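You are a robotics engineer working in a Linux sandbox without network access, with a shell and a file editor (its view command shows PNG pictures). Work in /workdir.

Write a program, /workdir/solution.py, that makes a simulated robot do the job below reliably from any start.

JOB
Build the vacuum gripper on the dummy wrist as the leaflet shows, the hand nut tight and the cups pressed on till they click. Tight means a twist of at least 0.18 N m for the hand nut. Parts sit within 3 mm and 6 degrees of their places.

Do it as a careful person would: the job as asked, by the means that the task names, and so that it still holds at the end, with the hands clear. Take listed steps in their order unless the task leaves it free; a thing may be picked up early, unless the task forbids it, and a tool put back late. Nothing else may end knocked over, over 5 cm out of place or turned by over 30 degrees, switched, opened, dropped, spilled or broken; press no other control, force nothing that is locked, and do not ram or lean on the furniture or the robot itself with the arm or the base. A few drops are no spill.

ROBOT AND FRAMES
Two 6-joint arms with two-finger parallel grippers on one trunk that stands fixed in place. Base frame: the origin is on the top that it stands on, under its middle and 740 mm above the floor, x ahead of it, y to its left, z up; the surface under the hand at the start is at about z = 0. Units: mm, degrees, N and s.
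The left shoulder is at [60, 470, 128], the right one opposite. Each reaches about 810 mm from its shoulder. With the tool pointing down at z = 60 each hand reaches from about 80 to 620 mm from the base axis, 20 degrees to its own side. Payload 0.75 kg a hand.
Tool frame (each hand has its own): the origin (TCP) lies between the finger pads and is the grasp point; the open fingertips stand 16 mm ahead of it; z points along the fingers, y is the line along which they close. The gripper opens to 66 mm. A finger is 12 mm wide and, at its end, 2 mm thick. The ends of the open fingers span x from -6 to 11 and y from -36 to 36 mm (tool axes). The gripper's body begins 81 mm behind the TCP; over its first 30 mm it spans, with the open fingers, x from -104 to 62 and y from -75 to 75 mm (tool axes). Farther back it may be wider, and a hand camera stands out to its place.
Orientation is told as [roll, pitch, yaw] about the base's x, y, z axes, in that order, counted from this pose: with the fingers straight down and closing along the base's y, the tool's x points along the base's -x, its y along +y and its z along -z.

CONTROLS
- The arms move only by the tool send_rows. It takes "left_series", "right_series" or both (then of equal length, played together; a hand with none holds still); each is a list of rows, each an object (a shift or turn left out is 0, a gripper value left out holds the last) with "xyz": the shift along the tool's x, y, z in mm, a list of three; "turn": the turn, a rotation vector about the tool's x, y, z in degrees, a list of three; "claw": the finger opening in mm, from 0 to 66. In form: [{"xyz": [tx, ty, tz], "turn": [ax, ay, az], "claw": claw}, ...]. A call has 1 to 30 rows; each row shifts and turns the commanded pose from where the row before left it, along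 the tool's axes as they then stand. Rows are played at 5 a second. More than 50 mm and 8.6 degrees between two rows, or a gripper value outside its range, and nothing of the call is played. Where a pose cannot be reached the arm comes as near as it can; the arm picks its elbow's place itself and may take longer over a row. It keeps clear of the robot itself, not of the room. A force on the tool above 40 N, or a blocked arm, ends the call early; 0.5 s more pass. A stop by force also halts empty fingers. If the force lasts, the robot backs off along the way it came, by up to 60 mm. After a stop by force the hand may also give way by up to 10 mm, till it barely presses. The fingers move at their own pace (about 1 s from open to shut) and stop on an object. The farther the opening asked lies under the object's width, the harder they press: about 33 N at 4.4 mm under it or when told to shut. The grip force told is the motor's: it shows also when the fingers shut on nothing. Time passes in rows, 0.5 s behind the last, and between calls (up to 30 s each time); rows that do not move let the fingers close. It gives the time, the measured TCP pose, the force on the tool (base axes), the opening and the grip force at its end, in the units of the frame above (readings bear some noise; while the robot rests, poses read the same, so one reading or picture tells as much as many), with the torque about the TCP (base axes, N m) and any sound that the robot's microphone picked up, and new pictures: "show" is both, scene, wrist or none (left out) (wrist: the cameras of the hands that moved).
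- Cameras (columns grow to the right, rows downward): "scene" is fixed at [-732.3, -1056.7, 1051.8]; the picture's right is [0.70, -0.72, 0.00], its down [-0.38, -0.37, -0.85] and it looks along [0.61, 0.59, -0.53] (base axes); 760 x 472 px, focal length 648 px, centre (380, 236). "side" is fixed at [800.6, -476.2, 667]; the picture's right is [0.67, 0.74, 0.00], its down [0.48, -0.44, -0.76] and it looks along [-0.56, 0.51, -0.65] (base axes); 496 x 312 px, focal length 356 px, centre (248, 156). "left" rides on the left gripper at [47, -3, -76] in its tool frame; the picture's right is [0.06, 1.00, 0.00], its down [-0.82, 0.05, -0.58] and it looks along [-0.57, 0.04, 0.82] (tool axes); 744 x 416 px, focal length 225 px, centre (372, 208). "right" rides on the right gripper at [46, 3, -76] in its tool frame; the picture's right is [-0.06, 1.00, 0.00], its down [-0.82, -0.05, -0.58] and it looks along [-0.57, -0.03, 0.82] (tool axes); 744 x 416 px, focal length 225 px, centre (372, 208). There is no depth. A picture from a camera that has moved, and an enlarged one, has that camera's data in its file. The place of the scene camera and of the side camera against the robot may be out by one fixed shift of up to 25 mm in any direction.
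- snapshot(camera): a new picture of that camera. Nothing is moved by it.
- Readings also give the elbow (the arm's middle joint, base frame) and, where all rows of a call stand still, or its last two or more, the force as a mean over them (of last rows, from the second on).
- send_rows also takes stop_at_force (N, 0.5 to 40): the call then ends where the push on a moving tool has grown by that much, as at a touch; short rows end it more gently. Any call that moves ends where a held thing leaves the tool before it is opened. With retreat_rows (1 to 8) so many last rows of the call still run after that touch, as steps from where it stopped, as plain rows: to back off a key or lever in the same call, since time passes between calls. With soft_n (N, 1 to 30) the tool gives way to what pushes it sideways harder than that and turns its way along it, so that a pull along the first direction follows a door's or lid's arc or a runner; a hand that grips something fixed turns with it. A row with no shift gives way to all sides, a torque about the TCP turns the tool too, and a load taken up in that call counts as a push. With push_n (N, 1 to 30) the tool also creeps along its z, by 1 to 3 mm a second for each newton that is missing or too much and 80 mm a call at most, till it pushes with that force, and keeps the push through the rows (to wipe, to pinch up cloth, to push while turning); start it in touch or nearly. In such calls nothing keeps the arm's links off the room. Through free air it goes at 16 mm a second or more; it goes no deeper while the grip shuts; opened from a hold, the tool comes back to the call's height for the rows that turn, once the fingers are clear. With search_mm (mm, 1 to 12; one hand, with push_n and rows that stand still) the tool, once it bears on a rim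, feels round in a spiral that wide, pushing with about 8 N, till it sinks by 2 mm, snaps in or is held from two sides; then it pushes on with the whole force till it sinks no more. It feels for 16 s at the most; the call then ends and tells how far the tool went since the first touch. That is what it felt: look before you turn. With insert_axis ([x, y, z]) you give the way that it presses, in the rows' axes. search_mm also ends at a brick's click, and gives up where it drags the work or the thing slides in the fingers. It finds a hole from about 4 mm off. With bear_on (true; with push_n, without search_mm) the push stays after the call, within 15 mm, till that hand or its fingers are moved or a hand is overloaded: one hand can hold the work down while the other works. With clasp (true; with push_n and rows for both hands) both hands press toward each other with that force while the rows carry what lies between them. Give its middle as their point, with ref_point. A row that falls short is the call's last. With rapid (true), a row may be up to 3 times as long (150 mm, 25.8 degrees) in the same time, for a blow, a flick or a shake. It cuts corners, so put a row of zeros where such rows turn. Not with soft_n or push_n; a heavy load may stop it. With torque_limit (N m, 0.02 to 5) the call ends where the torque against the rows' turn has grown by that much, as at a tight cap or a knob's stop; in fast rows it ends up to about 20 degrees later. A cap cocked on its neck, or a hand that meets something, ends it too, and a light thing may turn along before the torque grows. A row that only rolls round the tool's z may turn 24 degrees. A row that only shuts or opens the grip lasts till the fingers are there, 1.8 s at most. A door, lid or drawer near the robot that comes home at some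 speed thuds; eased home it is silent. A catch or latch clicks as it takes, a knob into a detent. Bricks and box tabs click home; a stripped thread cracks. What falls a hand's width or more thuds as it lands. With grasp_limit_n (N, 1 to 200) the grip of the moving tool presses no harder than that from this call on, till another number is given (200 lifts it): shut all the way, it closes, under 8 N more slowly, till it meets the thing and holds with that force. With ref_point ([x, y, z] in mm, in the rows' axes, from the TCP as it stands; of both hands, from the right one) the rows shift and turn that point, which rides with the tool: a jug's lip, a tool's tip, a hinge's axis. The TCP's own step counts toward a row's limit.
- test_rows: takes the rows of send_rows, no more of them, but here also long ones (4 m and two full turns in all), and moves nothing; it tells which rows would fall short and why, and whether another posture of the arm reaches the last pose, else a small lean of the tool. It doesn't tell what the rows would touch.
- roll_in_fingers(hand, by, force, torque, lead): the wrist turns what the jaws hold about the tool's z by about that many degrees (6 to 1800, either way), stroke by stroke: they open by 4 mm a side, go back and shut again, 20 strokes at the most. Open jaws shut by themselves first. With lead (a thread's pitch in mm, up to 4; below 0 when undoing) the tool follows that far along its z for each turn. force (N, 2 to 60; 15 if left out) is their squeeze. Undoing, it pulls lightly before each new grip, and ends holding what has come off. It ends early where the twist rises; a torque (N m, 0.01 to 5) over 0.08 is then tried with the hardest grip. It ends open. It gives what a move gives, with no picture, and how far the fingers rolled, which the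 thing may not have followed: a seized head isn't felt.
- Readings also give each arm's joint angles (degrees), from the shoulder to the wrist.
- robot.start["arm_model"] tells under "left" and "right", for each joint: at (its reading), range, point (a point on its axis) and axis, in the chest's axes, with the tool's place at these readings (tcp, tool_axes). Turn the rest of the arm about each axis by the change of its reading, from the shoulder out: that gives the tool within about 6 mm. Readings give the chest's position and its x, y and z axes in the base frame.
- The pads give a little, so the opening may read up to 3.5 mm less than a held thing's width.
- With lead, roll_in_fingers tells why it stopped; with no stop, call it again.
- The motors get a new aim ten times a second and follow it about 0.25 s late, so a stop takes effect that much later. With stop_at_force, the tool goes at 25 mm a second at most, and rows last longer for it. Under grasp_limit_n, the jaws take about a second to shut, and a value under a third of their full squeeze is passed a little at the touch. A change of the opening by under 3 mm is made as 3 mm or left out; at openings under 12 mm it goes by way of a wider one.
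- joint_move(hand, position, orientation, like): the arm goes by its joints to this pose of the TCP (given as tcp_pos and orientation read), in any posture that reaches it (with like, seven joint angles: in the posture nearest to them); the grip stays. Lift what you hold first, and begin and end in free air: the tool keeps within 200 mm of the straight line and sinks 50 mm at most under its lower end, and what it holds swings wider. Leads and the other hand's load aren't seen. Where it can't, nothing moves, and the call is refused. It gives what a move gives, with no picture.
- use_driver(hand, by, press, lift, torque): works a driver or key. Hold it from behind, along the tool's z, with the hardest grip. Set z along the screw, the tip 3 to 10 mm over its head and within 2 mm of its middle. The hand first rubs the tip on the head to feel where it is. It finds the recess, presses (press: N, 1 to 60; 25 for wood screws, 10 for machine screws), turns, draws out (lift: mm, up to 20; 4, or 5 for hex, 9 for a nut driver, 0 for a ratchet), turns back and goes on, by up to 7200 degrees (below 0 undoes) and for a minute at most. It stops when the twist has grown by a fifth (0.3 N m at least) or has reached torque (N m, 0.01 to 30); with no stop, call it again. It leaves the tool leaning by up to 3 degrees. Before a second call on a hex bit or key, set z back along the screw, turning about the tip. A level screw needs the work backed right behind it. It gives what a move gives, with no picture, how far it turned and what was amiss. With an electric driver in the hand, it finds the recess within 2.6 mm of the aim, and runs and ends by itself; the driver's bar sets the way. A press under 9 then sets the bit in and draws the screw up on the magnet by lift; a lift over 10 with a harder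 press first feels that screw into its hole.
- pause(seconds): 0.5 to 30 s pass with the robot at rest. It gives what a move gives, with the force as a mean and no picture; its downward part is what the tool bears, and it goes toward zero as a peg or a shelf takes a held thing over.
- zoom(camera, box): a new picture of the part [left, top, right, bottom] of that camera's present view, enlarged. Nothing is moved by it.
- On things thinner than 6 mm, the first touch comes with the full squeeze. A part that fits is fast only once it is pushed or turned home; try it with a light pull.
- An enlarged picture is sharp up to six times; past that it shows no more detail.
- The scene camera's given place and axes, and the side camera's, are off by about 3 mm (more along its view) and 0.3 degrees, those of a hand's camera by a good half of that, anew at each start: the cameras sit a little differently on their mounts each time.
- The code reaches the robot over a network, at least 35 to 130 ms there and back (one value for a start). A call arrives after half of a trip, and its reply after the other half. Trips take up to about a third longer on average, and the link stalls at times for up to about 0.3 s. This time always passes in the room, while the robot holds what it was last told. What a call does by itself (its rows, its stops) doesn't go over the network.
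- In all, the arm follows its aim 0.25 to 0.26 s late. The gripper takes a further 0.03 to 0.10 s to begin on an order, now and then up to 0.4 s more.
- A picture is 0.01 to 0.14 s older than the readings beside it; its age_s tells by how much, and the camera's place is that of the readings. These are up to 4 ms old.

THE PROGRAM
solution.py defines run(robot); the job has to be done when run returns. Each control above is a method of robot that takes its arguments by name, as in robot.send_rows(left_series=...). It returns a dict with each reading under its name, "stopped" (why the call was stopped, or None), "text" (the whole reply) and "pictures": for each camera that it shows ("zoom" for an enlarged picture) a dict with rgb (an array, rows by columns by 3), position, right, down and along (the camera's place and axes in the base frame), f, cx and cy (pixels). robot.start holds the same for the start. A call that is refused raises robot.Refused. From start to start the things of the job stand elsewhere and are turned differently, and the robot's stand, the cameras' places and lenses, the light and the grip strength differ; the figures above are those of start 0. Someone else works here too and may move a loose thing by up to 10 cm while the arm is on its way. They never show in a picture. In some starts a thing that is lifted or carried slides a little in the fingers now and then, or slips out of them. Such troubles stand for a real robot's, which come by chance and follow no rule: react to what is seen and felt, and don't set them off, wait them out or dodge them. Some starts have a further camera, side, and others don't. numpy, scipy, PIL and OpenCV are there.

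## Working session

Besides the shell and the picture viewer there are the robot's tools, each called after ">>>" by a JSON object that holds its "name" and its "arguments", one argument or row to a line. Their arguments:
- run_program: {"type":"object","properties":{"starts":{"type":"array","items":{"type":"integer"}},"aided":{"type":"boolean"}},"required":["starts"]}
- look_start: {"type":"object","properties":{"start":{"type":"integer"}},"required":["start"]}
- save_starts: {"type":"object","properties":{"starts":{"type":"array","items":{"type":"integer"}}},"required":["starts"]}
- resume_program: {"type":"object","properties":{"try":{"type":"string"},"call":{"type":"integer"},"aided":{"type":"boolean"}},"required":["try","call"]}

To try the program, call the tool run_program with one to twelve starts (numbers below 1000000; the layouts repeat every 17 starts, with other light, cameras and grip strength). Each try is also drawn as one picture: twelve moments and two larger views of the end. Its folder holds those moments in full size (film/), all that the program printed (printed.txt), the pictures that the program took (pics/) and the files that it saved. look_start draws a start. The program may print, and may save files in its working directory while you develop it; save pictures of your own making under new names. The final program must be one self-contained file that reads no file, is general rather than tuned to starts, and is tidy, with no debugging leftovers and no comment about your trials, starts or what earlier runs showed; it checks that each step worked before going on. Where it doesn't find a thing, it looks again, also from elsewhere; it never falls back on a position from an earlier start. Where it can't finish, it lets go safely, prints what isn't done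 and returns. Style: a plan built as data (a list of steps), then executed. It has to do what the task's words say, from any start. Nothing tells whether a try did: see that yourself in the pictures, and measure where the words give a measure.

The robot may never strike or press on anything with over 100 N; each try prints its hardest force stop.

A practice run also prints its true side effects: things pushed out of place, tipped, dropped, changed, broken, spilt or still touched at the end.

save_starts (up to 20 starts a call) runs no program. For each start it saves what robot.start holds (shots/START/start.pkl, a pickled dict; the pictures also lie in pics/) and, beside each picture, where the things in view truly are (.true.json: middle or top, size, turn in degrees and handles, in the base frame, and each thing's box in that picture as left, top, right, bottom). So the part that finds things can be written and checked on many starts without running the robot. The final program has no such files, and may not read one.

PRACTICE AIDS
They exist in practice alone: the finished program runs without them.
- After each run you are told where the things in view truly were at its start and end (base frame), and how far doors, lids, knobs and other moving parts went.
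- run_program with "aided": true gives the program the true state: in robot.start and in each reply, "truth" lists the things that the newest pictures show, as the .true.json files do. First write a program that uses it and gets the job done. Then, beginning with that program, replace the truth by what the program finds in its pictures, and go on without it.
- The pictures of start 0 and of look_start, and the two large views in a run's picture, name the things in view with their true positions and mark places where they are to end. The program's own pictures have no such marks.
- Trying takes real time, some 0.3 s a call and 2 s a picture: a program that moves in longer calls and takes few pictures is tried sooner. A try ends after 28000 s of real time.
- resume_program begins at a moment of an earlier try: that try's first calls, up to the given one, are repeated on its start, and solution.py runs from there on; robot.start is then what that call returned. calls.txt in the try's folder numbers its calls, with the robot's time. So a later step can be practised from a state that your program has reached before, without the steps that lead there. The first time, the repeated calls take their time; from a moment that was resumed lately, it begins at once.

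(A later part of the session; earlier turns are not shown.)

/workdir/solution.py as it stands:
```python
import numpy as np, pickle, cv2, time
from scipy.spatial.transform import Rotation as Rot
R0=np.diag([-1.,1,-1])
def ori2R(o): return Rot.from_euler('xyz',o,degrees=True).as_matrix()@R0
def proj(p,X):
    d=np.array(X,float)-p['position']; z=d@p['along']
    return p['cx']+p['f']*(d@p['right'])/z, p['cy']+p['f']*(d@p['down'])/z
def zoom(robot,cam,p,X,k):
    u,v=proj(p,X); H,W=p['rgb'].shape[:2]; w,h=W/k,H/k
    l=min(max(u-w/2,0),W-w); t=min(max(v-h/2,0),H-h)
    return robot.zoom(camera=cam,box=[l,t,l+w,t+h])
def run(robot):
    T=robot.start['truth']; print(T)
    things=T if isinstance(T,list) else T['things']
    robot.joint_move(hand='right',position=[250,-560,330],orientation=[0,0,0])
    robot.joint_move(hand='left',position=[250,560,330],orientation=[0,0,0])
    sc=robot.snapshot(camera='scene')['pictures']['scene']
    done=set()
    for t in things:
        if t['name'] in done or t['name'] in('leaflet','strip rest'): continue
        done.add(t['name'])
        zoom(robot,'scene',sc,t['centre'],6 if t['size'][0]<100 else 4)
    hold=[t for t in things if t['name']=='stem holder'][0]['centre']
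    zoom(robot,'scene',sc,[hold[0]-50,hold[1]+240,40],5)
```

View /workdir/pics/m.png

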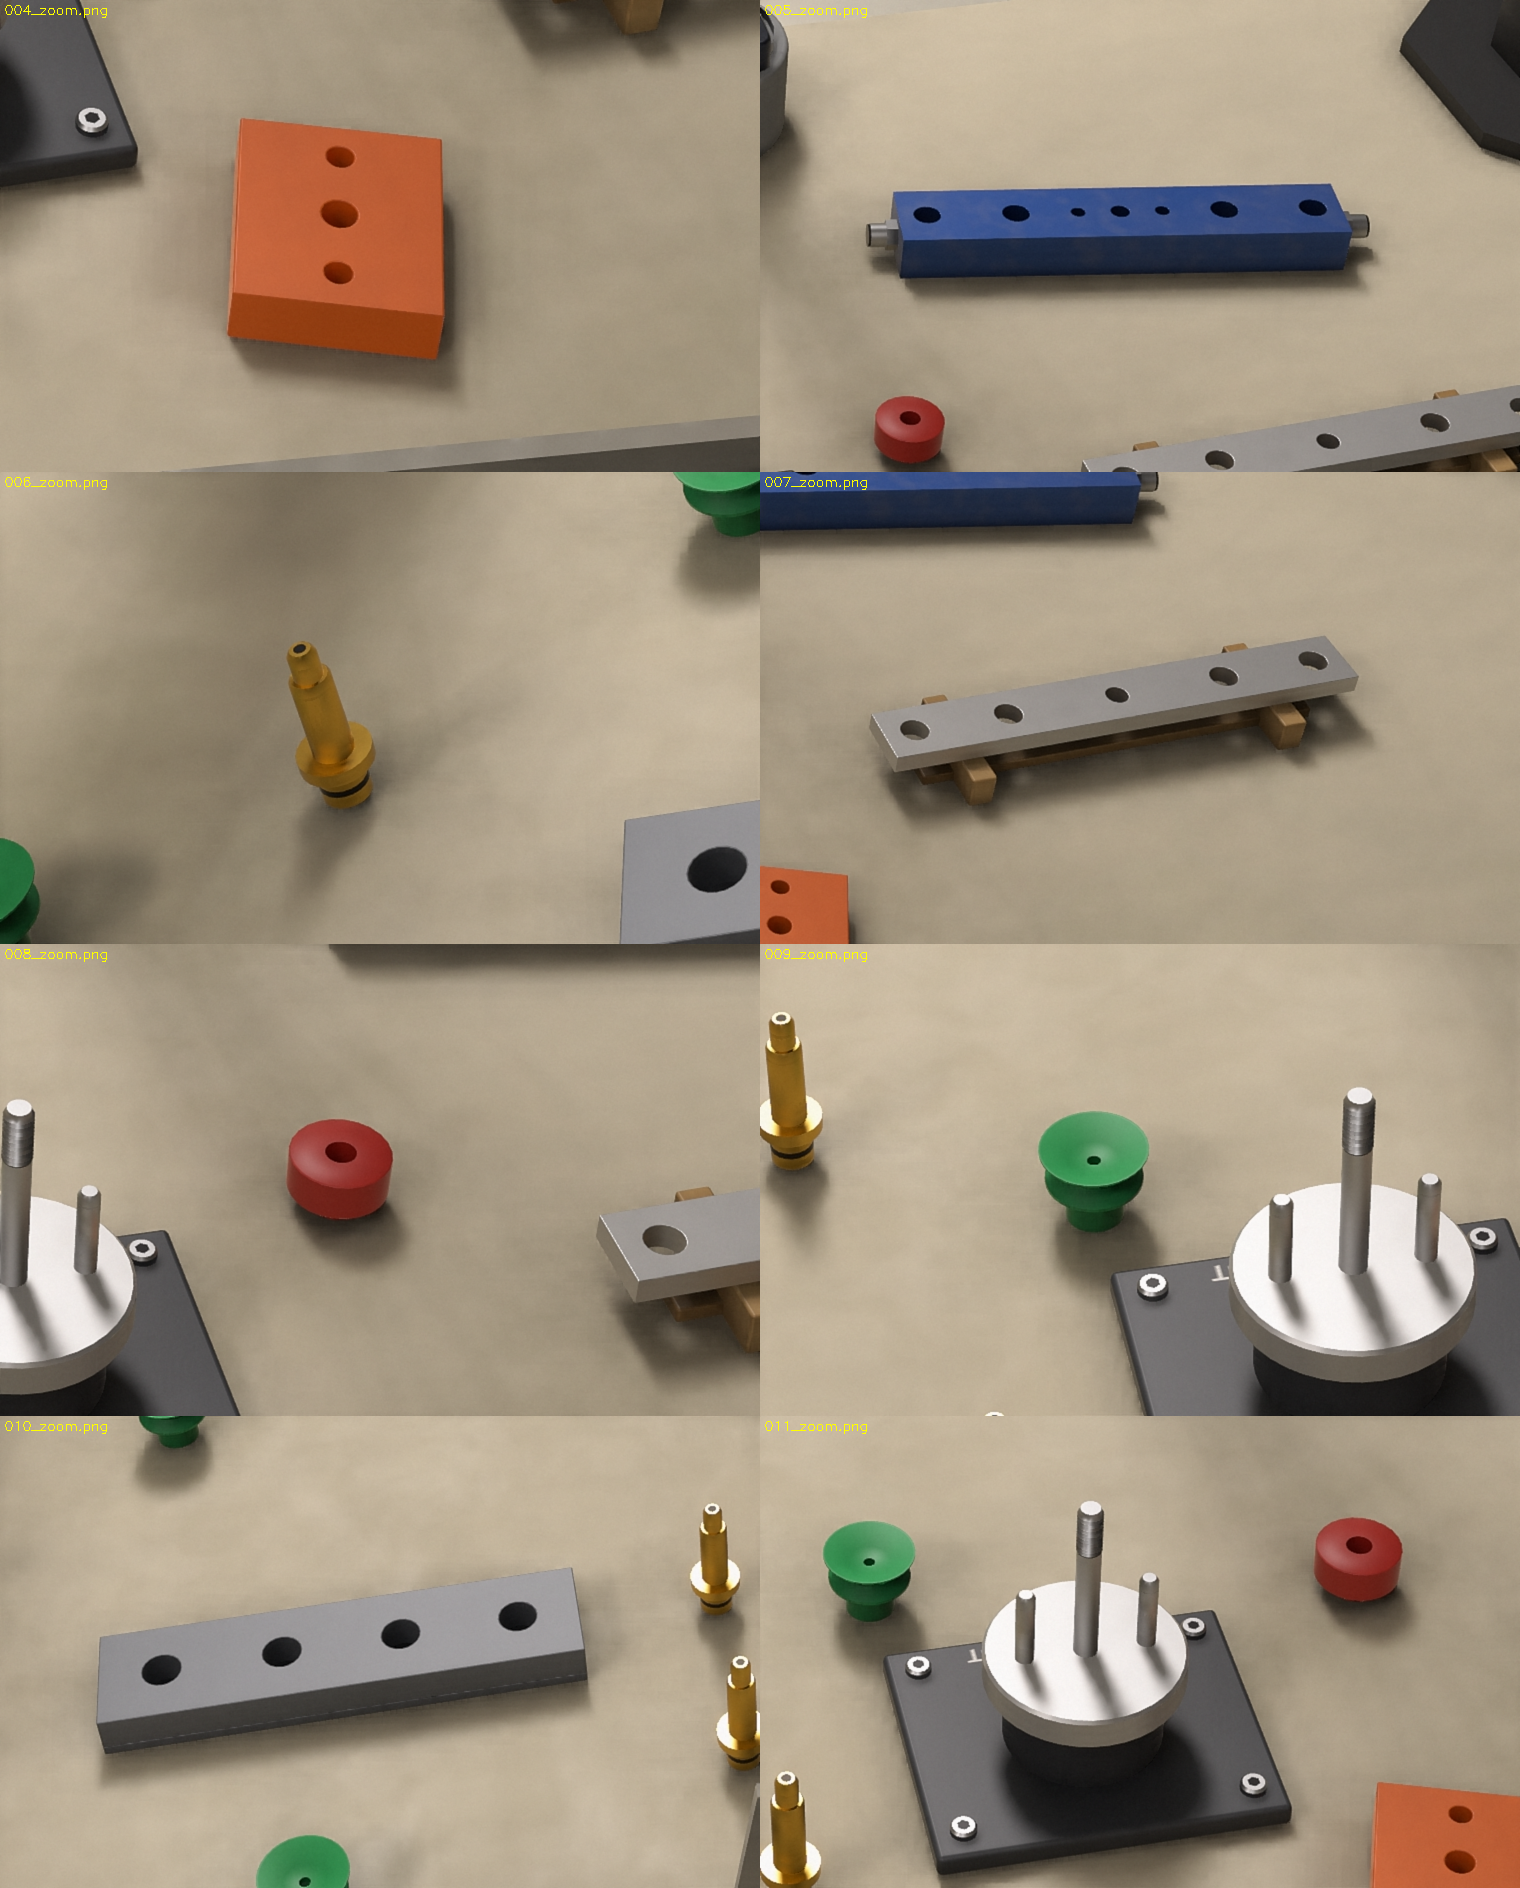

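```bash
cd /workdir; cat > dev/k.py <<'E'
import pickle, numpy as np
from scipy.spatial.transform import Rotation as Rot
np.set_printoptions(precision=3,suppress=True,linewidth=160)
for st in (0,5):
  s=pickle.load(open(f'shots/{st}/start.pkl','rb'))
  print(s['chest position'],s['chest axes'])
  for h in('left','right'):
    m=s['arm_model'][h]
    P=np.array(m['point']);A=np.array(m['axis']);tcp=np.array(m['tcp']);R=np.array(m['tool_axes']).T
    for j in range(7):
        if j==2: continue
        Q=Rot.from_rotvec(A[j]*np.radians(-m['at'][j])).as_matrix();p=P[j].copy()
        P[j+1:]=(P[j+1:]-p)@Q.T+p;A[j+1:]=A[j+1:]@Q.T;tcp=Q@(tcp-p)+p;R=Q@R
    print(h);print(np.hstack([P,A]));print(tcp);print(R.T)
for st in range(17):
  s=pickle.load(open(f'shots/{st}/start.pkl','rb'))
  print(st,s['left_tcp_pos'],s['right_tcp_pos'],s['chest position'],s['chest axes'][0],s['left_orientation'],s['right_orientation'])
E
python3 dev/k.py
```

```text
[-0.0, -0.1, 128.2] [[1.0, 0.0004, 0.0], [-0.0004, 1.0, 0.0], [0.0, 0.0, 1.0]]
left
[[ 60.    470.    -48.      0.      0.     -1.   ]
 [ 60.    470.      0.     -0.      1.      0.   ]
 [ 60.    470.      0.      0.      0.      0.   ]
 [119.585 470.027 300.02   -0.      1.      0.   ]
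 [119.586 470.017 500.02   -0.     -0.     -1.   ]
 [119.531 470.044 599.988  -0.      1.     -0.   ]
 [119.477 470.029 704.797  -0.     -0.     -1.   ]]
[119.442 470.086 799.807]
[[ 1.    -0.001  0.001]
 [ 0.001  1.    -0.   ]
 [-0.001  0.     1.   ]]
right
[[  60.    -470.     -48.       0.       0.       1.   ]
 [  60.    -470.       0.      -0.       1.       0.   ]
 [  60.    -470.       0.       0.       0.       0.   ]
 [ 119.474 -470.013  300.028   -0.       1.       0.   ]
 [ 119.517 -469.949  500.084    0.       0.       1.   ]
 [ 119.474 -470.01   600.066    0.       1.       0.   ]
 [ 119.488 -470.035  704.878    0.      -0.       1.   ]]
[ 119.467 -469.969  799.787]
[[ 1.     0.001  0.001]
 [-0.001  1.    -0.   ]
 [-0.001 -0.     1.   ]]
[0.1, 0.1, 128.0] [[1.0, 0.0, 0.0], [0.0, 1.0, 0.0], [0.0, 0.0, 1.0]]
left
[[ 60.    470.    -48.      0.      0.     -1.   ]
 [ 60.    470.     -0.      0.      1.      0.   ]
 [ 60.    470.     -0.      0.      0.      0.   ]
 [119.547 469.961 299.984   0.      1.     -0.   ]
 [119.531 470.027 499.957   0.      0.     -1.   ]
 [119.492 470.03  600.      0.      1.     -0.   ]
 [119.476 470.066 704.712   0.     -0.     -1.   ]]
[119.424 470.    799.721]
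[[ 1.    -0.001  0.001]
 [ 0.001  1.     0.   ]
 [-0.001  0.     1.   ]]
right
[[  60.    -470.     -48.       0.       0.       1.   ]
 [  60.    -470.       0.      -0.       1.       0.   ]
 [  60.    -470.       0.       0.       0.       0.   ]
 [ 119.532 -470.031  300.025   -0.       1.      -0.   ]
 [ 119.516 -470.01   500.073    0.       0.       1.   ]
 [ 119.5   -469.993  600.027   -0.       1.      -0.   ]
 [ 119.463 -469.968  704.837   -0.       0.       1.   ]]
[ 119.348 -470.042  799.847]
[[ 1.     0.001  0.001]
 [-0.001  1.     0.   ]
 [-0.001  0.     1.   ]]
0 [316.3, 157.4, 254.0] [274.2, -91.5, 276.9] [-0.0, -0.1, 128.2] [1.0, 0.0004, 0.0] [0.6, 0.5, -0.2] [-0.7, 0.5, 0.3]
1 [309.7, 169.3, 253.7] [329.6, -126.6, 276.6] [-0.1, 0.2, 128.1] [1.0, 0.0, 0.0] [0.6, 0.5, -0.3] [-0.7, 0.5, 0.2]
2 [287.3, 26.5, 252.6] [339.0, -243.2, 254.3] [0.2, 0.1, 127.9] [1.0, 0.0, 0.0] [0.9, 0.4, -0.3] [-0.5, 0.6, 0.2]
3 [286.9, 29.6, 252.4] [312.6, -277.8, 254.3] [0.1, 0.1, 127.8] [1.0, 0.0, 0.0] [0.9, 0.4, -0.3] [-0.5, 0.6, 0.2]
4 [346.6, 67.0, 252.7] [298.8, -188.9, 299.8] [0.1, 0.0, 127.9] [1.0, 0.0004, 0.0] [0.8, 0.5, -0.2] [-0.6, 0.5, 0.4]
5 [346.7, 67.7, 253.0] [309.7, -170.0, 254.1] [0.1, 0.1, 128.0] [1.0, 0.0, 0.0] [0.7, 0.5, -0.2] [-0.6, 0.5, 0.3]
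6 [396.4, 469.5, 286.7] [374.4, -414.1, 292.4] [-0.0, 0.2, 128.1] [1.0, 0.0004, 0.0] [0.1, 0.8, -0.1] [-0.4, 0.7, 0.1]
7 [319.0, 151.8, 253.5] [322.9, -142.3, 254.0] [-0.1, -0.0, 128.0] [1.0, 0.0, 0.0] [0.7, 0.6, -0.1] [-0.6, 0.5, 0.3]
8 [345.6, 69.7, 252.6] [312.1, -278.3, 255.0] [-0.1, 0.1, 128.1] [1.0, 0.0004, 0.0] [0.8, 0.6, -0.2] [-0.6, 0.5, 0.0]
9 [324.9, 136.4, 252.9] [335.5, -108.9, 252.6] [-0.1, -0.1, 128.1] [1.0, 0.0004, 0.0] [0.8, 0.6, -0.3] [-0.7, 0.6, 0.2]
10 [278.3, 218.7, 298.2] [345.0, -72.3, 252.5] [-0.1, 0.1, 128.0] [1.0, 0.0004, 0.0] [0.5, 0.5, 0.0] [-0.8, 0.6, 0.3]
11 [335.4, 108.5, 252.8] [316.7, -155.8, 253.9] [0.0, 0.1, 128.0] [1.0, 0.0, 0.0] [0.7, 0.5, -0.3] [-0.6, 0.5, 0.2]
12 [322.4, 145.1, 286.7] [345.4, -73.7, 252.3] [0.2, 0.0, 127.9] [1.0, 0.0004, 0.0] [0.6, 0.5, -0.3] [-0.7, 0.7, 0.3]
13 [287.7, 18.0, 252.8] [279.1, -217.6, 315.0] [0.0, -0.0, 127.9] [1.0, 0.0, 0.0] [0.8, 0.4, -0.3] [-0.7, 0.5, 0.2]
14 [300.6, 469.8, 324.9] [275.7, -315.3, 339.6] [-0.0, 0.0, 127.9] [1.0, 0.0004, 0.0] [0.1, 0.6, 0.0] [-0.5, 0.5, 0.1]
15 [285.9, 35.1, 252.6] [296.7, -190.7, 254.1] [0.0, 0.0, 128.2] [1.0, 0.0, 0.0] [0.9, 0.5, -0.4] [-0.4, 0.6, 0.3]
16 [232.3, 347.3, 377.4] [300.8, -469.8, 325.2] [-0.0, -0.1, 128.0] [1.0, 0.0, 0.0] [0.2, 0.5, -0.1] [0.0, 0.6, 0.2]
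```

```bash
cd /workdir; cat > dev/p1_geom.py <<'E'
import itertools
import math

import cv2
import numpy as np
from scipy.spatial.transform import Rotation

# ---------------------------------------------------------------- poses (4 x 4, mm)

UP = np.array([0.0, 0.0, 1.0])
TOOL_DOWN = np.diag([-1.0, 1.0, -1.0])


def unit(v):
    return np.asarray(v, float) / max(np.linalg.norm(v), 1e-12)


def pose(rot=None, at=(0, 0, 0)):
    T = np.eye(4)
    if rot is not None:
        T[:3, :3] = rot
    T[:3, 3] = at
    return T


def shift(x=0.0, y=0.0, z=0.0):
    return pose(None, (x, y, z))


def rotation(vector_deg):
    return cv2.Rodrigues(np.radians(np.asarray(vector_deg, float)))[0]


def turn(x=0.0, y=0.0, z=0.0):
    return pose(rotation((x, y, z)))


def rotvec(rot):
    return Rotation.from_matrix(rot[:3, :3]).as_rotvec(degrees=True)


def inv(T):
    return pose(T[:3, :3].T, -T[:3, :3].T @ T[:3, 3])


def apply(T, points):
    return np.asarray(points, float) @ T[:3, :3].T + T[:3, 3]


def standing(x, y, yaw=0.0, z=0.0):
    return shift(x, y, z) @ turn(z=yaw)


def yaw_of(T):
    return math.degrees(math.atan2(T[1, 0], T[0, 0]))


def angle_between(a, b):
    return math.degrees(math.atan2(np.linalg.norm(np.cross(a, b)), np.dot(a, b)))


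def swing(a, b):
    """The smallest rotation that takes direction a to direction b."""
    axis = np.cross(a, b)
    if np.linalg.norm(axis) < 1e-9:
        axis = np.cross(a, (1, 0, 0) if abs(unit(a)[0]) < 0.9 else (0, 1, 0))
    return rotation(unit(axis) * angle_between(a, b))


def wrap(deg, period=360.0):
    return (deg + period / 2) % period - period / 2


def blend(A, B, s):
    rot = A[:3, :3] @ rotation(s * rotvec(A[:3, :3].T @ B[:3, :3]))
    return pose(rot, (1 - s) * A[:3, 3] + s * B[:3, 3])


def apart(A, B):
    """Distance (mm) and angle (degrees) between two poses."""
    return (float(np.linalg.norm(A[:3, 3] - B[:3, 3])),
            float(np.linalg.norm(rotvec(A[:3, :3].T @ B[:3, :3]))))


# ---------------------------------------------------------------- arm kinematics

SHOULDER = {"left": np.array([60.0, 470.0, 128.0]), "right": np.array([60.0, -470.0, 128.0])}
UPPER_ARM, ELBOW_BEND, FOREARM, TOOL_LENGTH = 305.85, 11.22, 300.0, 199.8
JOINT_RANGE = np.array([[-175, 175], [-104, 70], [2, 178], [-175, 175], [-105, 126], [-175, 175]], float)
JOINT_SIGN = {"left": np.array([-1.0, 1, 1, -1, 1, -1]), "right": np.ones(6)}


def rot_y(deg):
    c, s = math.cos(math.radians(deg)), math.sin(math.radians(deg))
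    return np.array([[c, 0, s], [0, 1, 0], [-s, 0, c]])


def rot_z(deg):
    c, s = math.cos(math.radians(deg)), math.sin(math.radians(deg))
    return np.array([[c, -s, 0], [s, c, 0], [0, 0, 1]])


def links(side, q):
    """Elbow, wrist centre and tool pose at the joint angles q."""
    waist = rot_z(q[0])
    elbow = SHOULDER[side] + waist @ rot_y(q[1] + ELBOW_BEND)[:, 2] * UPPER_ARM
    fore = waist @ rot_y(q[1] + q[2])
    wrist = elbow + fore[:, 2] * FOREARM
    rot = fore @ rot_z(q[3]) @ rot_y(q[4]) @ rot_z(q[5])
    return elbow, wrist, pose(rot, wrist + rot[:, 2] * TOOL_LENGTH)


def forward(side, q):
    return links(side, q)[2]


def inverse(side, T):
    """Joint angles (elbow up, wrist bent forward) for a tool pose, or None."""
    x, y, z = T[:3, 3] - T[:3, 2] * TOOL_LENGTH - SHOULDER[side]
    out = math.hypot(x, y)
    cosine = (out * out + z * z - UPPER_ARM ** 2 - FOREARM ** 2) / (2 * UPPER_ARM * FOREARM)
    if abs(cosine) >= 1:
        return None
    bend = math.acos(cosine)
    lean = math.atan2(out, z) - math.atan2(FOREARM * math.sin(bend), UPPER_ARM + FOREARM * cosine)
    q = [math.degrees(math.atan2(y, x)), math.degrees(lean) - ELBOW_BEND, math.degrees(bend) + ELBOW_BEND]
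    W = (rot_z(q[0]) @ rot_y(q[1] + q[2])).T @ T[:3, :3]
    wrist = [math.atan2(W[1, 2], W[0, 2]), math.acos(min(1.0, max(-1.0, W[2, 2]))), math.atan2(W[2, 1], -W[2, 0])]
    return np.array(q + [math.degrees(a) for a in wrist])
E
cat > dev/p2_vision.py <<'E'


# ---------------------------------------------------------------- shapes

class Shape:
    """A part as boxes and upright cone sections, with the edges that a camera sees on it."""

    def __init__(self):
        self.boxes, self.cones, self.lines, self.rings, self.limbs = [], [], [], [], []

    def box(self, length, width, z0, z1, x=0.0, y=0.0, edges=True, foot=True):
        lo, hi = np.array([x - length / 2, y - width / 2, z0]), np.array([x + length / 2, y + width / 2, z1])
        self.boxes.append((lo, hi))
        corners = [np.where(k, hi, lo) for k in itertools.product((0, 1), repeat=3)]
        for a, b in itertools.combinations(corners, 2):
            if edges and np.count_nonzero(a != b) == 1 and (foot or max(a[2], b[2]) > z0):
                self.lines.append((a, b))
        return self

    def cone(self, z0, z1, r0, r1=None, x=0.0, y=0.0, rims=(1, 1), limbs=True):
        r1 = r0 if r1 is None else r1
        self.cones.append((x, y, z0, z1, r0, r1))
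        if limbs:
            self.limbs.append(self.cones[-1])
        self.rings += [(x, y, z, r) for z, r, on in ((z0, r0, rims[0]), (z1, r1, rims[1])) if on]
        return self

    def ring(self, z, r, x=0.0, y=0.0):
        self.rings.append((x, y, z, r))
        return self

    def outline(self, eye, step):
        """Points on the edges and limbs as seen from eye, and the edges' directions there."""
        lines = list(self.lines)
        for x, y, z0, z1, r0, r1 in self.limbs:
            slope = (r1 - r0) / (z1 - z0)
            cosine = (r0 + slope * (eye[2] - z0)) / max(math.hypot(eye[0] - x, eye[1] - y), 1e-6)
            for side in (-1, 1) if abs(cosine) < 1 else ():
                a = math.atan2(eye[1] - y, eye[0] - x) + side * math.acos(cosine)
                lines.append(tuple(np.array([x + r * math.cos(a), y + r * math.sin(a), z])
                                   for z, r in ((z0, r0), (z1, r1))))
        points, tangents = [], []
        for a, b in lines:
            n = max(1, round(math.dist(a, b) / step))
            points.append(a + (b - a) * ((np.arange(n) + 0.5) / n)[:, None])
            tangents.append(np.tile(unit(b - a), (n, 1)))
        for x, y, z, r in self.rings:
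            n = max(10, round(2 * math.pi * r / step))
            a = (np.arange(n) + 0.5) * 2 * math.pi / n
            points.append(np.c_[x + r * np.cos(a), y + r * np.sin(a), np.full(n, z)])
            tangents.append(np.c_[-np.sin(a), np.cos(a), np.zeros(n)])
        return np.vstack(points), np.vstack(tangents)

    def hides(self, points, eye, grow=-0.12):
        """Whether the line of sight from eye to each point passes through the shape."""
        ray = eye - points
        ray = np.where(np.abs(ray) < 1e-9, 1e-9, ray)
        hit = np.zeros(len(points), bool)
        for lo, hi in self.boxes:
            a, b = (lo - grow - points) / ray, (hi + grow - points) / ray
            hit |= np.maximum(np.minimum(a, b).max(1), 0) < np.minimum(np.maximum(a, b).min(1), 1)
        for x, y, z0, z1, r0, r1 in self.cones:
            a, b = (z0 - grow - points[:, 2]) / ray[:, 2], (z1 + grow - points[:, 2]) / ray[:, 2]
            t0, t1 = np.maximum(np.minimum(a, b), 0), np.minimum(np.maximum(a, b), 1)
            slope = (r1 - r0) / (z1 - z0)
            dx, dy = points[:, 0] - x, points[:, 1] - y
            r, dr = r0 + grow * math.hypot(1, slope) + slope * (points[:, 2] - z0), slope * ray[:, 2]
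            A = ray[:, 0] ** 2 + ray[:, 1] ** 2 - dr ** 2
            B = dx * ray[:, 0] + dy * ray[:, 1] - r * dr
            C = dx ** 2 + dy ** 2 - r ** 2
            vertex = np.clip(-B / np.where(np.abs(A) < 1e-9, 1e-9, A), t0, np.maximum(t0, t1))
            hit |= (t0 < t1) & (np.min([(A * t + 2 * B) * t + C for t in (t0, t1, vertex)], axis=0) < 0)
        return hit


# ---------------------------------------------------------------- pictures

class View:
    """A picture with its camera; T is the camera's pose as the robot reads it."""

    def __init__(self, picture):
        self.rgb = np.ascontiguousarray(picture["rgb"], np.uint8)
        self.h, self.w = self.rgb.shape[:2]
        self.f, self.centre = picture["f"], np.array([picture["cx"], picture["cy"]]) - 0.5
        u, _, vt = np.linalg.svd(np.array([picture[k] for k in ("right", "down", "along")], float).T)
        self.T = pose(u @ vt, picture["position"])
        log = np.log(cv2.GaussianBlur(self.rgb.astype(np.float32), (0, 0), 0.8) + 30.0)
        r, g, b = np.moveaxis(log, 2, 0)
        self.tone = np.dstack([(r + g + b) / 3, 1.3 * (r - g), 1.3 * (g - b)])

    def project(self, points):
        """Pixels of points given in the camera's frame."""
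        return self.centre + self.f * points[..., :2] / np.maximum(points[..., 2:], 1.0)

    def rays(self, pixels):
        flat = (np.asarray(pixels, float) - self.centre) / self.f
        return np.concatenate([flat, np.ones(flat.shape[:-1] + (1,))], axis=-1)

    def inside(self, pixels, margin=2):
        return ((pixels >= margin) & (pixels <= (self.w - 1 - margin, self.h - 1 - margin))).all(-1)

    def sample(self, image, pixels):
        grid = pixels.astype(np.float32)
        return cv2.remap(image, grid[..., 0], grid[..., 1], cv2.INTER_LINEAR, borderMode=cv2.BORDER_REPLICATE)

    def nearest_edges(self, pixels, normals, reach):
        """Offset along each normal to the likeliest edge within reach, and that edge's contrast."""
        step = max(0.7, reach / 14)
        s = np.arange(-math.ceil(reach / step) - 2, math.ceil(reach / step) + 3) * step
        across = pixels[:, None] + s[None, :, None] * normals[:, None]
        along = (normals[:, ::-1] * (1, -1))[:, None] * 1.5
        profile = sum(self.sample(self.tone, across + k * along) for k in (-1, 0, 1)) / 3
        slope = np.linalg.norm(profile[:, 2:] - profile[:, :-2], axis=2) / (2 * step)
        before, here, after, s = slope[:, :-2], slope[:, 1:-1], slope[:, 2:], s[2:-2]
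        merit = np.where((here >= before) & (here > after), np.minimum(here, 0.05 + 0.3 * here), 0)
        rows = np.arange(len(pixels))
        best = (merit * np.exp(-(s / reach) ** 2 * 1.2)).argmax(1)
        a, b, c = before[rows, best], here[rows, best], after[rows, best]
        fine = np.clip(0.5 * (a - c) / np.minimum(a - 2 * b + c, -1e-9), -0.5, 0.5)
        return s[best] + fine * step, np.where(merit[rows, best] > 0, b, 0)
E
cat > dev/lib.py <<'E'
import glob,json,pickle,os,sys
for _f in sorted(glob.glob('/workdir/dev/p[0-9]_*.py')): exec(compile(open(_f).read(),_f,'exec'))
np.set_printoptions(precision=2,suppress=True,linewidth=170)
def load(f):
    p=json.load(open(f.replace('.png','.json'))); p['rgb']=cv2.imread(f)[:,:,::-1]; return View(p)
def draw(view,items,scale=1,step=1.0,img=None):
    "items: (shape, T_cam_obj)"
    if img is None: img=cv2.resize(view.rgb[:,:,::-1],None,fx=scale,fy=scale,interpolation=cv2.INTER_CUBIC).copy()
    for sh,T in items:
        P,_=sh.outline(inv(T)[:3,3],step); C=apply(T,P); ok=C[:,2]>5
        for s2,T2 in items: ok&=~s2.hides(apply(inv(T2),C),inv(T2)[:3,3])
        for u,v in (view.project(C[ok])+.5)*scale-.5:
            if abs(u)<1e4 and abs(v)<1e4: cv2.circle(img,(int(u*16),int(v*16)),10,(255,0,255),-1,cv2.LINE_AA,4)
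    return img
from dev.mont import mont
E
cat > dev/t1.py <<'E'
from dev.lib import *
v=load('runs/006_start3/pics/011_zoom.png')
def hit(u,vv,z):
    d=v.T[:3,:3]@v.rays([u,vv]); return v.T[:3,3]+d*(z-v.T[2,3])/d[2]
c=[hit(u-760,w-1416,0) for u,w in((940,1873),(1291,1820))]; print(c,np.linalg.norm(c[0]-c[1]))
for z in (6,8):
  c=[hit(u-760,w-1416,z) for u,w in((938,1860),(1291,1806),(1213,1611),(885,1657))]; print(np.array(c),[np.linalg.norm(c[i]-c[i-1]) for i in range(4)],np.mean(c,0))
  print(np.array([hit(u-760,w-1416,z+2) for u,w in((963,1825),(1253,1782),(1193,1625),(918,1664))]))
for z in (40,44,48,52): print(z,hit(1085-760,1652-1416,z),hit(1025-760,1658-1416,z),hit(1146-760,1641-1416,z))
for z in (68,72,76,80): print(z,hit(1025-760,1594-1416,z),hit(1150-760,1577-1416,z))
for z in (96,100,104,108): print(z,hit(1091-760,1507-1416,z))
E
python3 -m dev.t1
```

```text
[array([ 346.59, -135.41,    0.  ]), array([345.62, -25.54,   0.  ])] 109.87820199813346
[[ 346.7  -136.09    6.  ]
 [ 345.36  -25.94    6.  ]
 [ 257.12  -26.47    6.  ]
 [ 258.18 -135.84    6.  ]] [np.float64(88.5217292550352), np.float64(110.15766511790164), np.float64(88.2350114626759), np.float64(109.36710468831302)] [301.84 -81.08   6.  ]
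[[ 336.07 -126.27    8.  ]
 [ 335.32  -35.24    8.  ]
 [ 264.34  -35.28    8.  ]
 [ 265.34 -126.41    8.  ]]
[[ 348.48 -136.45    8.  ]
 [ 347.14  -26.62    8.  ]
 [ 259.16  -27.16    8.  ]
 [ 260.21 -136.21    8.  ]] [np.float64(88.2680853316685), np.float64(109.84202710896781), np.float64(87.98218908026132), np.float64(109.05373189550984)] [303.75 -81.61   8.  ]
[[ 337.88 -126.67   10.  ]
 [ 337.14  -35.9    10.  ]
 [ 266.36  -35.94   10.  ]
 [ 267.36 -126.81   10.  ]]
40 [302.07 -81.45  40.  ] [ 301.2 -100.1   40. ] [300.87 -61.87  40.  ]
44 [306.08 -82.55  44.  ] [ 305.21 -101.09   44.  ] [304.89 -63.09  44.  ]
48 [310.09 -83.65  48.  ] [ 309.23 -102.08   48.  ] [308.9  -64.31  48.  ]
52 [314.1  -84.76  52.  ] [ 313.24 -103.07   52.  ] [312.92 -65.53  52.  ]
68 [ 302.49 -101.06   68.  ] [302.23 -62.36  68.  ]
72 [ 306.68 -102.09   72.  ] [306.41 -63.63  72.  ]
76 [ 310.86 -103.12   76.  ] [310.6 -64.9  76. ]
80 [ 315.04 -104.15   80.  ] [314.78 -66.17  80.  ]
96 [298.59 -80.84  96.  ]
100 [302.99 -82.05 100.  ]
104 [307.39 -83.26 104.  ]
108 [311.79 -84.47 108.  ]
```

```bash
cd /workdir; cat > dev/build.sh <<'E'
#!/bin/bash
# usage: build.sh [extra files]  -> solution.py
cd /workdir; cat dev/p[0-9]_*.py "$@" > solution.py; python3 -m py_compile solution.py && wc -l solution.py
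E
chmod +x dev/build.sh; cat > dev/x3.py <<'E'

import pickle
LOG=[]
def to_ori(T): return list(Rotation.from_matrix(T[:3,:3]@TOOL_DOWN).as_euler('xyz',degrees=True))
def read_pose(r,h): return pose(Rotation.from_euler('xyz',r[h+'_orientation'],degrees=True).as_matrix()@TOOL_DOWN,r[h+'_tcp_pos'])
class A:
    def __init__(s,robot,h,T):
        s.robot,s.h=robot,h; s.r=robot.joint_move(hand=h,position=list(T[:3,3]),orientation=to_ori(T)); s.cmd=T
    def go(s,T,claw=None):
        q0,q1=inverse(s.h,s.cmd),inverse(s.h,T)
        if q1 is None or (q1<JOINT_RANGE[:,0]).any() or (q1>JOINT_RANGE[:,1]).any(): return False
        d,a=apart(s.cmd,T); n=max(1,int(max(d/35,a/6,np.abs(q1-q0).max()/6))+1)
        rows=[];prev=s.cmd
        for i in range(1,n+1):
            N=forward(s.h,q0+(q1-q0)*i/n); D=inv(prev)@N; prev=N
            rows.append({'xyz':[float(x) for x in D[:3,3]],'turn':[float(x) for x in rotvec(D)]})
        if claw is not None: rows[-1]['claw']=claw; rows+= [{}]*4
        for k in range(0,len(rows),30): s.r=s.robot.send_rows(**{s.h+'_series':rows[k:k+30]})
        s.cmd=T
        if s.r['stopped']: print('stopped',s.r['stopped'])
        return True
    def zoom(s,X,k,tag):
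        T=read_pose(s.r,s.h)@CAM[s.h]; c=apply(inv(T),X); u,v=np.array([372,208])+225.2*c[:2]/c[2]
        w,h=744/k,416/k; l=min(max(u-w/2,0),744-w); t=min(max(v-h/2,0),416-h)
        p=s.robot.zoom(camera=s.h,box=[l,t,l+w,t+h])['pictures']['zoom'] if k>1 else s.robot.snapshot(camera=s.h)['pictures'][s.h]
        LOG.append(dict(tag=tag,h=s.h,cmd=s.cmd,r={k:v for k,v in s.r.items() if k not in('pictures','text')},pic=p))
CAM={}
def hand(x,y,z,yaw,tilt=0): return standing(x,y,yaw,z)@turn(y=-tilt)@pose(TOOL_DOWN)
def run(robot):
    S=robot.start
    for h in('left','right'): CAM[h]=inv(read_pose(S,h))@View(S['pictures'][h]).T
    T=S['truth']; hold=[t for t in T if t['name']=='stem holder'][0]['centre']
    W=np.array([hold[0]-50,hold[1]+225,60.])
    L=A(robot,'left',hand(250,500,300,0)); R=A(robot,'right',hand(250,-500,300,0))
    for a,sg in((R,1),(L,-1)):
        for yaw,tilt,z in[(0,0,170),(60,0,170),(120,0,170),(180,0,170),(60,20,150),(90,30,150),(60,40,140),(30,20,150),(60,0,250)]:
            if a.go(hand(W[0],W[1],z,sg*yaw,tilt)): a.zoom(W,2,'wrist')
        for d in [(3,0,0),(0,0,0),(0,3,0),(0,0,0),(0,0,-15)]:
            if a.go(shift(*d)@hand(W[0],W[1]-sg*10,160,sg*60,20)): a.zoom(W,2,'wrist')
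        a.go(hand(250,-sg*500,300,0))
        for g in (66,40,20,10,0):
            a.go(hand(250,-sg*500,150,0),claw=g); a.zoom(apply(read_pose(a.r,a.h),[0,0,0]),1,'finger'); a.zoom(apply(read_pose(a.r,a.h),[0,0,0]),3,'finger3')
        a.go(hand(250,-sg*500,300,0),claw=66)
        done=set()
        for t in T:
            if t['name'] in('leaflet','strip rest','stem holder') or t['name'] in done: continue
            c=np.array(t['centre']); d=c[:2]-SHOULDER[a.h][:2]
            if not 250<np.linalg.norm(d)<540 or c[0]>400 or c[0]<130: continue
            done.add(t['name']); az=math.degrees(math.atan2(d[1],d[0])); big=t['size'][0]>100
            a.go(hand(c[0],c[1],200,az))
            for yaw,tilt,z in[(0,0,100),(0,40,100)]:
                if a.go(hand(c[0]+(20*math.cos(math.radians(az)) if tilt else 0),c[1]+(20*math.sin(math.radians(az)) if tilt else 0),z-(0 if big else 25),az+yaw,tilt)): a.zoom(c,1.3 if big else 2.5,t['name'])
            a.go(hand(c[0],c[1],200,az))
        a.go(hand(250,-sg*500,300,0))
    pickle.dump((W,T,LOG),open('log.pkl','wb'))
E
dev/build.sh dev/x3.py
```

```text
304 solution.py
```

>>> {"name": "run_program", "arguments": {
  "starts": [0,12,7],
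  "aided": true
}}

```text
start 0: the program crashed; ended at 50 s after 46 calls; force stops 0; side effects: none; picture: runs/007_start0/film.png
truly, at the start (base frame, mm): wrist adapter middle [412.0, 288.0, 8.0], turned 140.0 degrees; vacuum manifold middle [181.0, 36.0, 11.0], turned -58.0 degrees; cup stem middle [300.0, 116.0, 26.0], turned 91.0 degrees; cup stem middle [419.0, -260.0, 26.0], turned 11.0 degrees; cup stem middle [460.0, 18.0, 26.0], turned 150.0 degrees; cup stem middle [419.0, -360.0, 26.0], turned 84.0 degrees; clamp strip middle [328.0, 343.0, 18.0], turned -94.0 degrees; hand nut middle [201.0, 388.0, 9.0], turned -151.0 degrees; suction cup middle [430.0, 71.0, 12.0], turned 102.0 degrees; suction cup middle [140.0, -189.0, 12.0], turned -1.0 degrees; suction cup middle [362.0, -39.0, 12.0], turned -64.0 degrees; suction cup middle [433.0, -138.0, 12.0], turned -120.0 degrees; stem holder middle [355.0, -205.0, 9.0], turned -90.0 degrees; strip rest middle [328.0, 343.0, 7.0], turned -94.0 degrees; leaflet middle [600.0, 106.0, 133.0], turned -92.0 degrees
truly, at the end (base frame, mm): wrist adapter middle [412.0, 288.0, 8.0], turned 140.0 degrees; vacuum manifold middle [181.0, 36.0, 11.0], turned -58.0 degrees; cup stem middle [300.0, 116.0, 26.0], turned 91.0 degrees; cup stem middle [419.0, -260.0, 26.0], turned 11.0 degrees; cup stem middle [460.0, 18.0, 26.0], turned 150.0 degrees; cup stem middle [419.0, -360.0, 26.0], turned 84.0 degrees; clamp strip middle [328.0, 343.0, 18.0], turned -94.0 degrees; hand nut middle [201.0, 388.0, 9.0], turned -151.0 degrees; suction cup middle [430.0, 71.0, 12.0], turned 102.0 degrees; suction cup middle [140.0, -189.0, 12.0], turned -1.0 degrees; suction cup middle [362.0,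 -39.0, 12.0], turned -64.0 degrees; suction cup middle [433.0, -138.0, 12.0], turned -120.0 degrees; strip rest middle [328.0, 343.0, 7.0], turned -94.0 degrees; stem holder middle [355.0, -205.0, 9.0], turned -90.0 degrees
Traceback (most recent call last):
  File "solution.py", line 299, in run
    a.go(hand(c[0],c[1],200,az))
    ~~~~^^^^^^^^^^^^^^^^^^^^^^^^
  File "solution.py", line 267, in go
    for k in range(0,len(rows),30): s.r=s.robot.send_rows(**{s.h+'_series':rows[k:k+30]})
                                        ~~~~~~~~~~~~~~~~~^^^^^^^^^^^^^^^^^^^^^^^^^^^^^^^^
Refused: row 14 steps farther than a row can; nothing moved

start 12: the program crashed; ended at 77 s after 61 calls; force stops 0; side effects: none; picture: runs/007_start12/film.png
truly, at the start (base frame, mm): wrist adapter middle [404.0, 80.0, 8.0], turned 115.0 degrees; vacuum manifold middle [382.0, 307.0, 11.0], turned 58.0 degrees; cup stem middle [387.0, -152.0, 26.0], turned -136.0 degrees; cup stem middle [513.0, -276.0, 26.0], turned -54.0 degrees; cup stem middle [90.0, -151.0, 26.0], turned -172.0 degrees; cup stem middle [411.0, -90.0, 26.0], turned -36.0 degrees; clamp strip middle [265.0, 315.0, 18.0], turned -90.0 degrees; hand nut middle [136.0, 193.0, 9.0], turned -120.0 degrees; suction cup middle [208.0, -68.0, 12.0], turned 176.0 degrees; suction cup middle [292.0, 80.0, 12.0], turned 138.0 degrees; suction cup middle [446.0, -278.0, 12.0], turned -32.0 degrees; suction cup middle [236.0, -357.0, 12.0], turned 70.0 degrees; leaflet middle [584.0, 2.0, 133.0], turned -86.0 degrees; stem holder middle [355.0, -255.0, 9.0], turned -90.0 degrees; strip rest middle [265.0, 315.0, 7.0], turned -90.0 degrees
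truly, at the end (base frame, mm): wrist adapter middle [404.0, 80.0, 8.0], turned 115.0 degrees; vacuum manifold middle [382.0, 307.0, 11.0], turned 58.0 degrees; cup stem middle [387.0, -152.0, 26.0], turned -136.0 degrees; cup stem middle [513.0, -276.0, 26.0], turned -54.0 degrees; cup stem middle [90.0, -151.0, 26.0], turned -172.0 degrees; cup stem middle [411.0, -90.0, 26.0], turned -36.0 degrees; clamp strip middle [265.0, 315.0, 18.0], turned -90.0 degrees; hand nut middle [136.0, 193.0, 9.0], turned -120.0 degrees; suction cup middle [208.0, -68.0, 12.0], turned 176.0 degrees; suction cup middle [292.0, 80.0, 12.0], turned 138.0 degrees; suction cup middle [446.0, -278.0, 12.0], turned -32.0 degrees; suction cup middle [236.0, -357.0, 12.0], turned 70.0 degrees; strip rest middle [265.0, 315.0, 7.0], turned -90.0 degrees; stem holder middle [355.0, -255.0, 9.0], turned -90.0 degrees
Traceback (most recent call last):
  File "solution.py", line 286, in run
    if a.go(hand(W[0],W[1],z,sg*yaw,tilt)): a.zoom(W,2,'wrist')
       ~~~~^^^^^^^^^^^^^^^^^^^^^^^^^^^^^^^
  File "solution.py", line 267, in go
    for k in range(0,len(rows),30): s.r=s.robot.send_rows(**{s.h+'_series':rows[k:k+30]})
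                                        ~~~~~~~~~~~~~~~~~^^^^^^^^^^^^^^^^^^^^^^^^^^^^^^^^
Refused: row 16 steps farther than a row can; nothing moved

start 7: the program crashed; ended at 54 s after 48 calls; force stops 0; side effects: none; picture: runs/007_start7/film.png
truly, at the start (base frame, mm): wrist adapter middle [145.0, 56.0, 8.0], turned -27.0 degrees; vacuum manifold middle [434.0, 298.0, 11.0], turned -44.0 degrees; cup stem middle [342.0, -5.0, 26.0], turned 90.0 degrees; cup stem middle [147.0, -58.0, 26.0], turned -47.0 degrees; cup stem middle [113.0, -340.0, 26.0], turned -161.0 degrees; cup stem middle [85.0, -91.0, 26.0], turned 75.0 degrees; clamp strip middle [208.0, 279.0, 18.0], turned -79.0 degrees; hand nut middle [235.0, 137.0, 9.0], turned -102.0 degrees; suction cup middle [399.0, -20.0, 12.0], turned -152.0 degrees; suction cup middle [382.0, -226.0, 12.0], turned -109.0 degrees; suction cup middle [399.0, -398.0, 12.0], turned -22.0 degrees; suction cup middle [219.0, -287.0, 12.0], turned 117.0 degrees; stem holder middle [305.0, -305.0, 9.0], turned -90.0 degrees; leaflet middle [561.0, -50.0, 133.0], turned -97.0 degrees; strip rest middle [208.0, 279.0, 7.0], turned -79.0 degrees
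truly, at the end (base frame, mm): wrist adapter middle [145.0, 56.0, 8.0], turned -27.0 degrees; vacuum manifold middle [434.0, 298.0, 11.0], turned -44.0 degrees; cup stem middle [342.0, -5.0, 26.0], turned 90.0 degrees; cup stem middle [147.0, -58.0, 26.0], turned -47.0 degrees; cup stem middle [113.0, -340.0, 26.0], turned -161.0 degrees; cup stem middle [85.0, -91.0, 26.0], turned 75.0 degrees; clamp strip middle [208.0, 279.0, 18.0], turned -79.0 degrees; hand nut middle [235.0, 137.0, 9.0], turned -102.0 degrees; suction cup middle [399.0, -20.0, 12.0], turned -152.0 degrees; suction cup middle [382.0, -226.0, 12.0], turned -109.0 degrees; suction cup middle [399.0, -398.0, 12.0], turned -22.0 degrees; suction cup middle [219.0, -287.0, 12.0], turned 117.0 degrees; stem holder middle [305.0, -305.0, 9.0], turned -90.0 degrees; strip rest middle [208.0, 279.0, 7.0], turned -79.0 degrees
Traceback (most recent call last):
  File "solution.py", line 299, in run
    a.go(hand(c[0],c[1],200,az))
    ~~~~^^^^^^^^^^^^^^^^^^^^^^^^
  File "solution.py", line 267, in go
    for k in range(0,len(rows),30): s.r=s.robot.send_rows(**{s.h+'_series':rows[k:k+30]})
                                        ~~~~~~~~~~~~~~~~~^^^^^^^^^^^^^^^^^^^^^^^^^^^^^^^^
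Refused: row 15 steps farther than a row can; nothing moved
```

```bash
ls /workdir/runs
```

```text
002_start16
003_start16
004_start0
005_start0
006_start12
006_start2
006_start3
006_start5
007_start0
007_start12
007_start7
```

```bash
cd /workdir; python3 - <<'E'
s=open('dev/x3.py').read()
s=s.replace("        rows=[];prev=s.cmd\n","""        while True:
            Ts=[forward(s.h,q0+(q1-q0)*i/n) for i in range(n+1)]
            if all(apart(a,b)[0]<45 and apart(a,b)[1]<8 for a,b in zip(Ts,Ts[1:])): break
            n+=1
        rows=[];prev=s.cmd
""")
open('dev/x3.py','w').write(s)
E
dev/build.sh dev/x3.py
```

```text
308 solution.py
```

>>> {"name": "run_program", "arguments": {
  "starts": [0,12],
  "aided": true
}}

```text
start 0: the program ran to its end; ended at 157 s after 122 calls; force stops 0; side effects: none; picture: runs/008_start0/film.png
truly, at the start (base frame, mm): wrist adapter middle [412.0, 288.0, 8.0], turned 140.0 degrees; vacuum manifold middle [181.0, 36.0, 11.0], turned -58.0 degrees; cup stem middle [300.0, 116.0, 26.0], turned 91.0 degrees; cup stem middle [419.0, -260.0, 26.0], turned 11.0 degrees; cup stem middle [460.0, 18.0, 26.0], turned 150.0 degrees; cup stem middle [419.0, -360.0, 26.0], turned 84.0 degrees; clamp strip middle [328.0, 343.0, 18.0], turned -94.0 degrees; hand nut middle [201.0, 388.0, 9.0], turned -151.0 degrees; suction cup middle [430.0, 71.0, 12.0], turned 102.0 degrees; suction cup middle [140.0, -189.0, 12.0], turned -1.0 degrees; suction cup middle [362.0, -39.0, 12.0], turned -64.0 degrees; suction cup middle [433.0, -138.0, 12.0], turned -120.0 degrees; stem holder middle [355.0, -205.0, 9.0], turned -90.0 degrees; strip rest middle [328.0, 343.0, 7.0], turned -94.0 degrees; leaflet middle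 [600.0, 106.0, 133.0], turned -92.0 degrees
truly, at the end (base frame, mm): wrist adapter middle [412.0, 288.0, 8.0], turned 140.0 degrees; vacuum manifold middle [181.0, 36.0, 11.0], turned -58.0 degrees; cup stem middle [300.0, 116.0, 26.0], turned 91.0 degrees; cup stem middle [419.0, -260.0, 26.0], turned 11.0 degrees; cup stem middle [460.0, 18.0, 26.0], turned 150.0 degrees; cup stem middle [419.0, -360.0, 26.0], turned 84.0 degrees; clamp strip middle [328.0, 343.0, 18.0], turned -94.0 degrees; hand nut middle [201.0, 388.0, 9.0], turned -151.0 degrees; suction cup middle [430.0, 71.0, 12.0], turned 102.0 degrees; suction cup middle [140.0, -189.0, 12.0], turned -1.0 degrees; suction cup middle [362.0, -39.0, 12.0], turned -64.0 degrees; suction cup middle [433.0, -138.0, 12.0], turned -120.0 degrees; strip rest middle [328.0, 343.0, 7.0], turned -94.0 degrees; stem holder middle [355.0, -205.0, 9.0], turned -90.0 degrees

start 12: the program ran to its end; ended at 151 s after 120 calls; force stops 0; side effects: none; picture: runs/008_start12/film.png
truly, at the start (base frame, mm): wrist adapter middle [404.0, 80.0, 8.0], turned 115.0 degrees; vacuum manifold middle [382.0, 307.0, 11.0], turned 58.0 degrees; cup stem middle [387.0, -152.0, 26.0], turned -136.0 degrees; cup stem middle [513.0, -276.0, 26.0], turned -54.0 degrees; cup stem middle [90.0, -151.0, 26.0], turned -172.0 degrees; cup stem middle [411.0, -90.0, 26.0], turned -36.0 degrees; clamp strip middle [265.0, 315.0, 18.0], turned -90.0 degrees; hand nut middle [136.0, 193.0, 9.0], turned -120.0 degrees; suction cup middle [208.0, -68.0, 12.0], turned 176.0 degrees; suction cup middle [292.0, 80.0, 12.0], turned 138.0 degrees; suction cup middle [446.0, -278.0, 12.0], turned -32.0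 degrees; suction cup middle [236.0, -357.0, 12.0], turned 70.0 degrees; leaflet middle [584.0, 2.0, 133.0], turned -86.0 degrees; stem holder middle [355.0, -255.0, 9.0], turned -90.0 degrees; strip rest middle [265.0, 315.0, 7.0], turned -90.0 degrees
truly, at the end (base frame, mm): wrist adapter middle [404.0, 80.0, 8.0], turned 115.0 degrees; vacuum manifold middle [382.0, 307.0, 11.0], turned 58.0 degrees; cup stem middle [387.0, -152.0, 26.0], turned -136.0 degrees; cup stem middle [513.0, -276.0, 26.0], turned -54.0 degrees; cup stem middle [90.0, -151.0, 26.0], turned -172.0 degrees; cup stem middle [411.0, -90.0, 26.0], turned -36.0 degrees; clamp strip middle [265.0, 315.0, 18.0], turned -90.0 degrees; hand nut middle [136.0, 193.0, 9.0], turned -120.0 degrees; suction cup middle [208.0, -68.0, 12.0], turned 176.0 degrees; suction cup middle [292.0, 80.0, 12.0], turned 138.0 degrees; suction cup middle [446.0, -278.0, 12.0], turned -32.0 degrees; suction cup middle [236.0, -357.0, 12.0], turned 70.0 degrees; strip rest middle [265.0, 315.0, 7.0], turned -90.0 degrees; stem holder middle [355.0, -255.0, 9.0], turned -90.0 degrees
```

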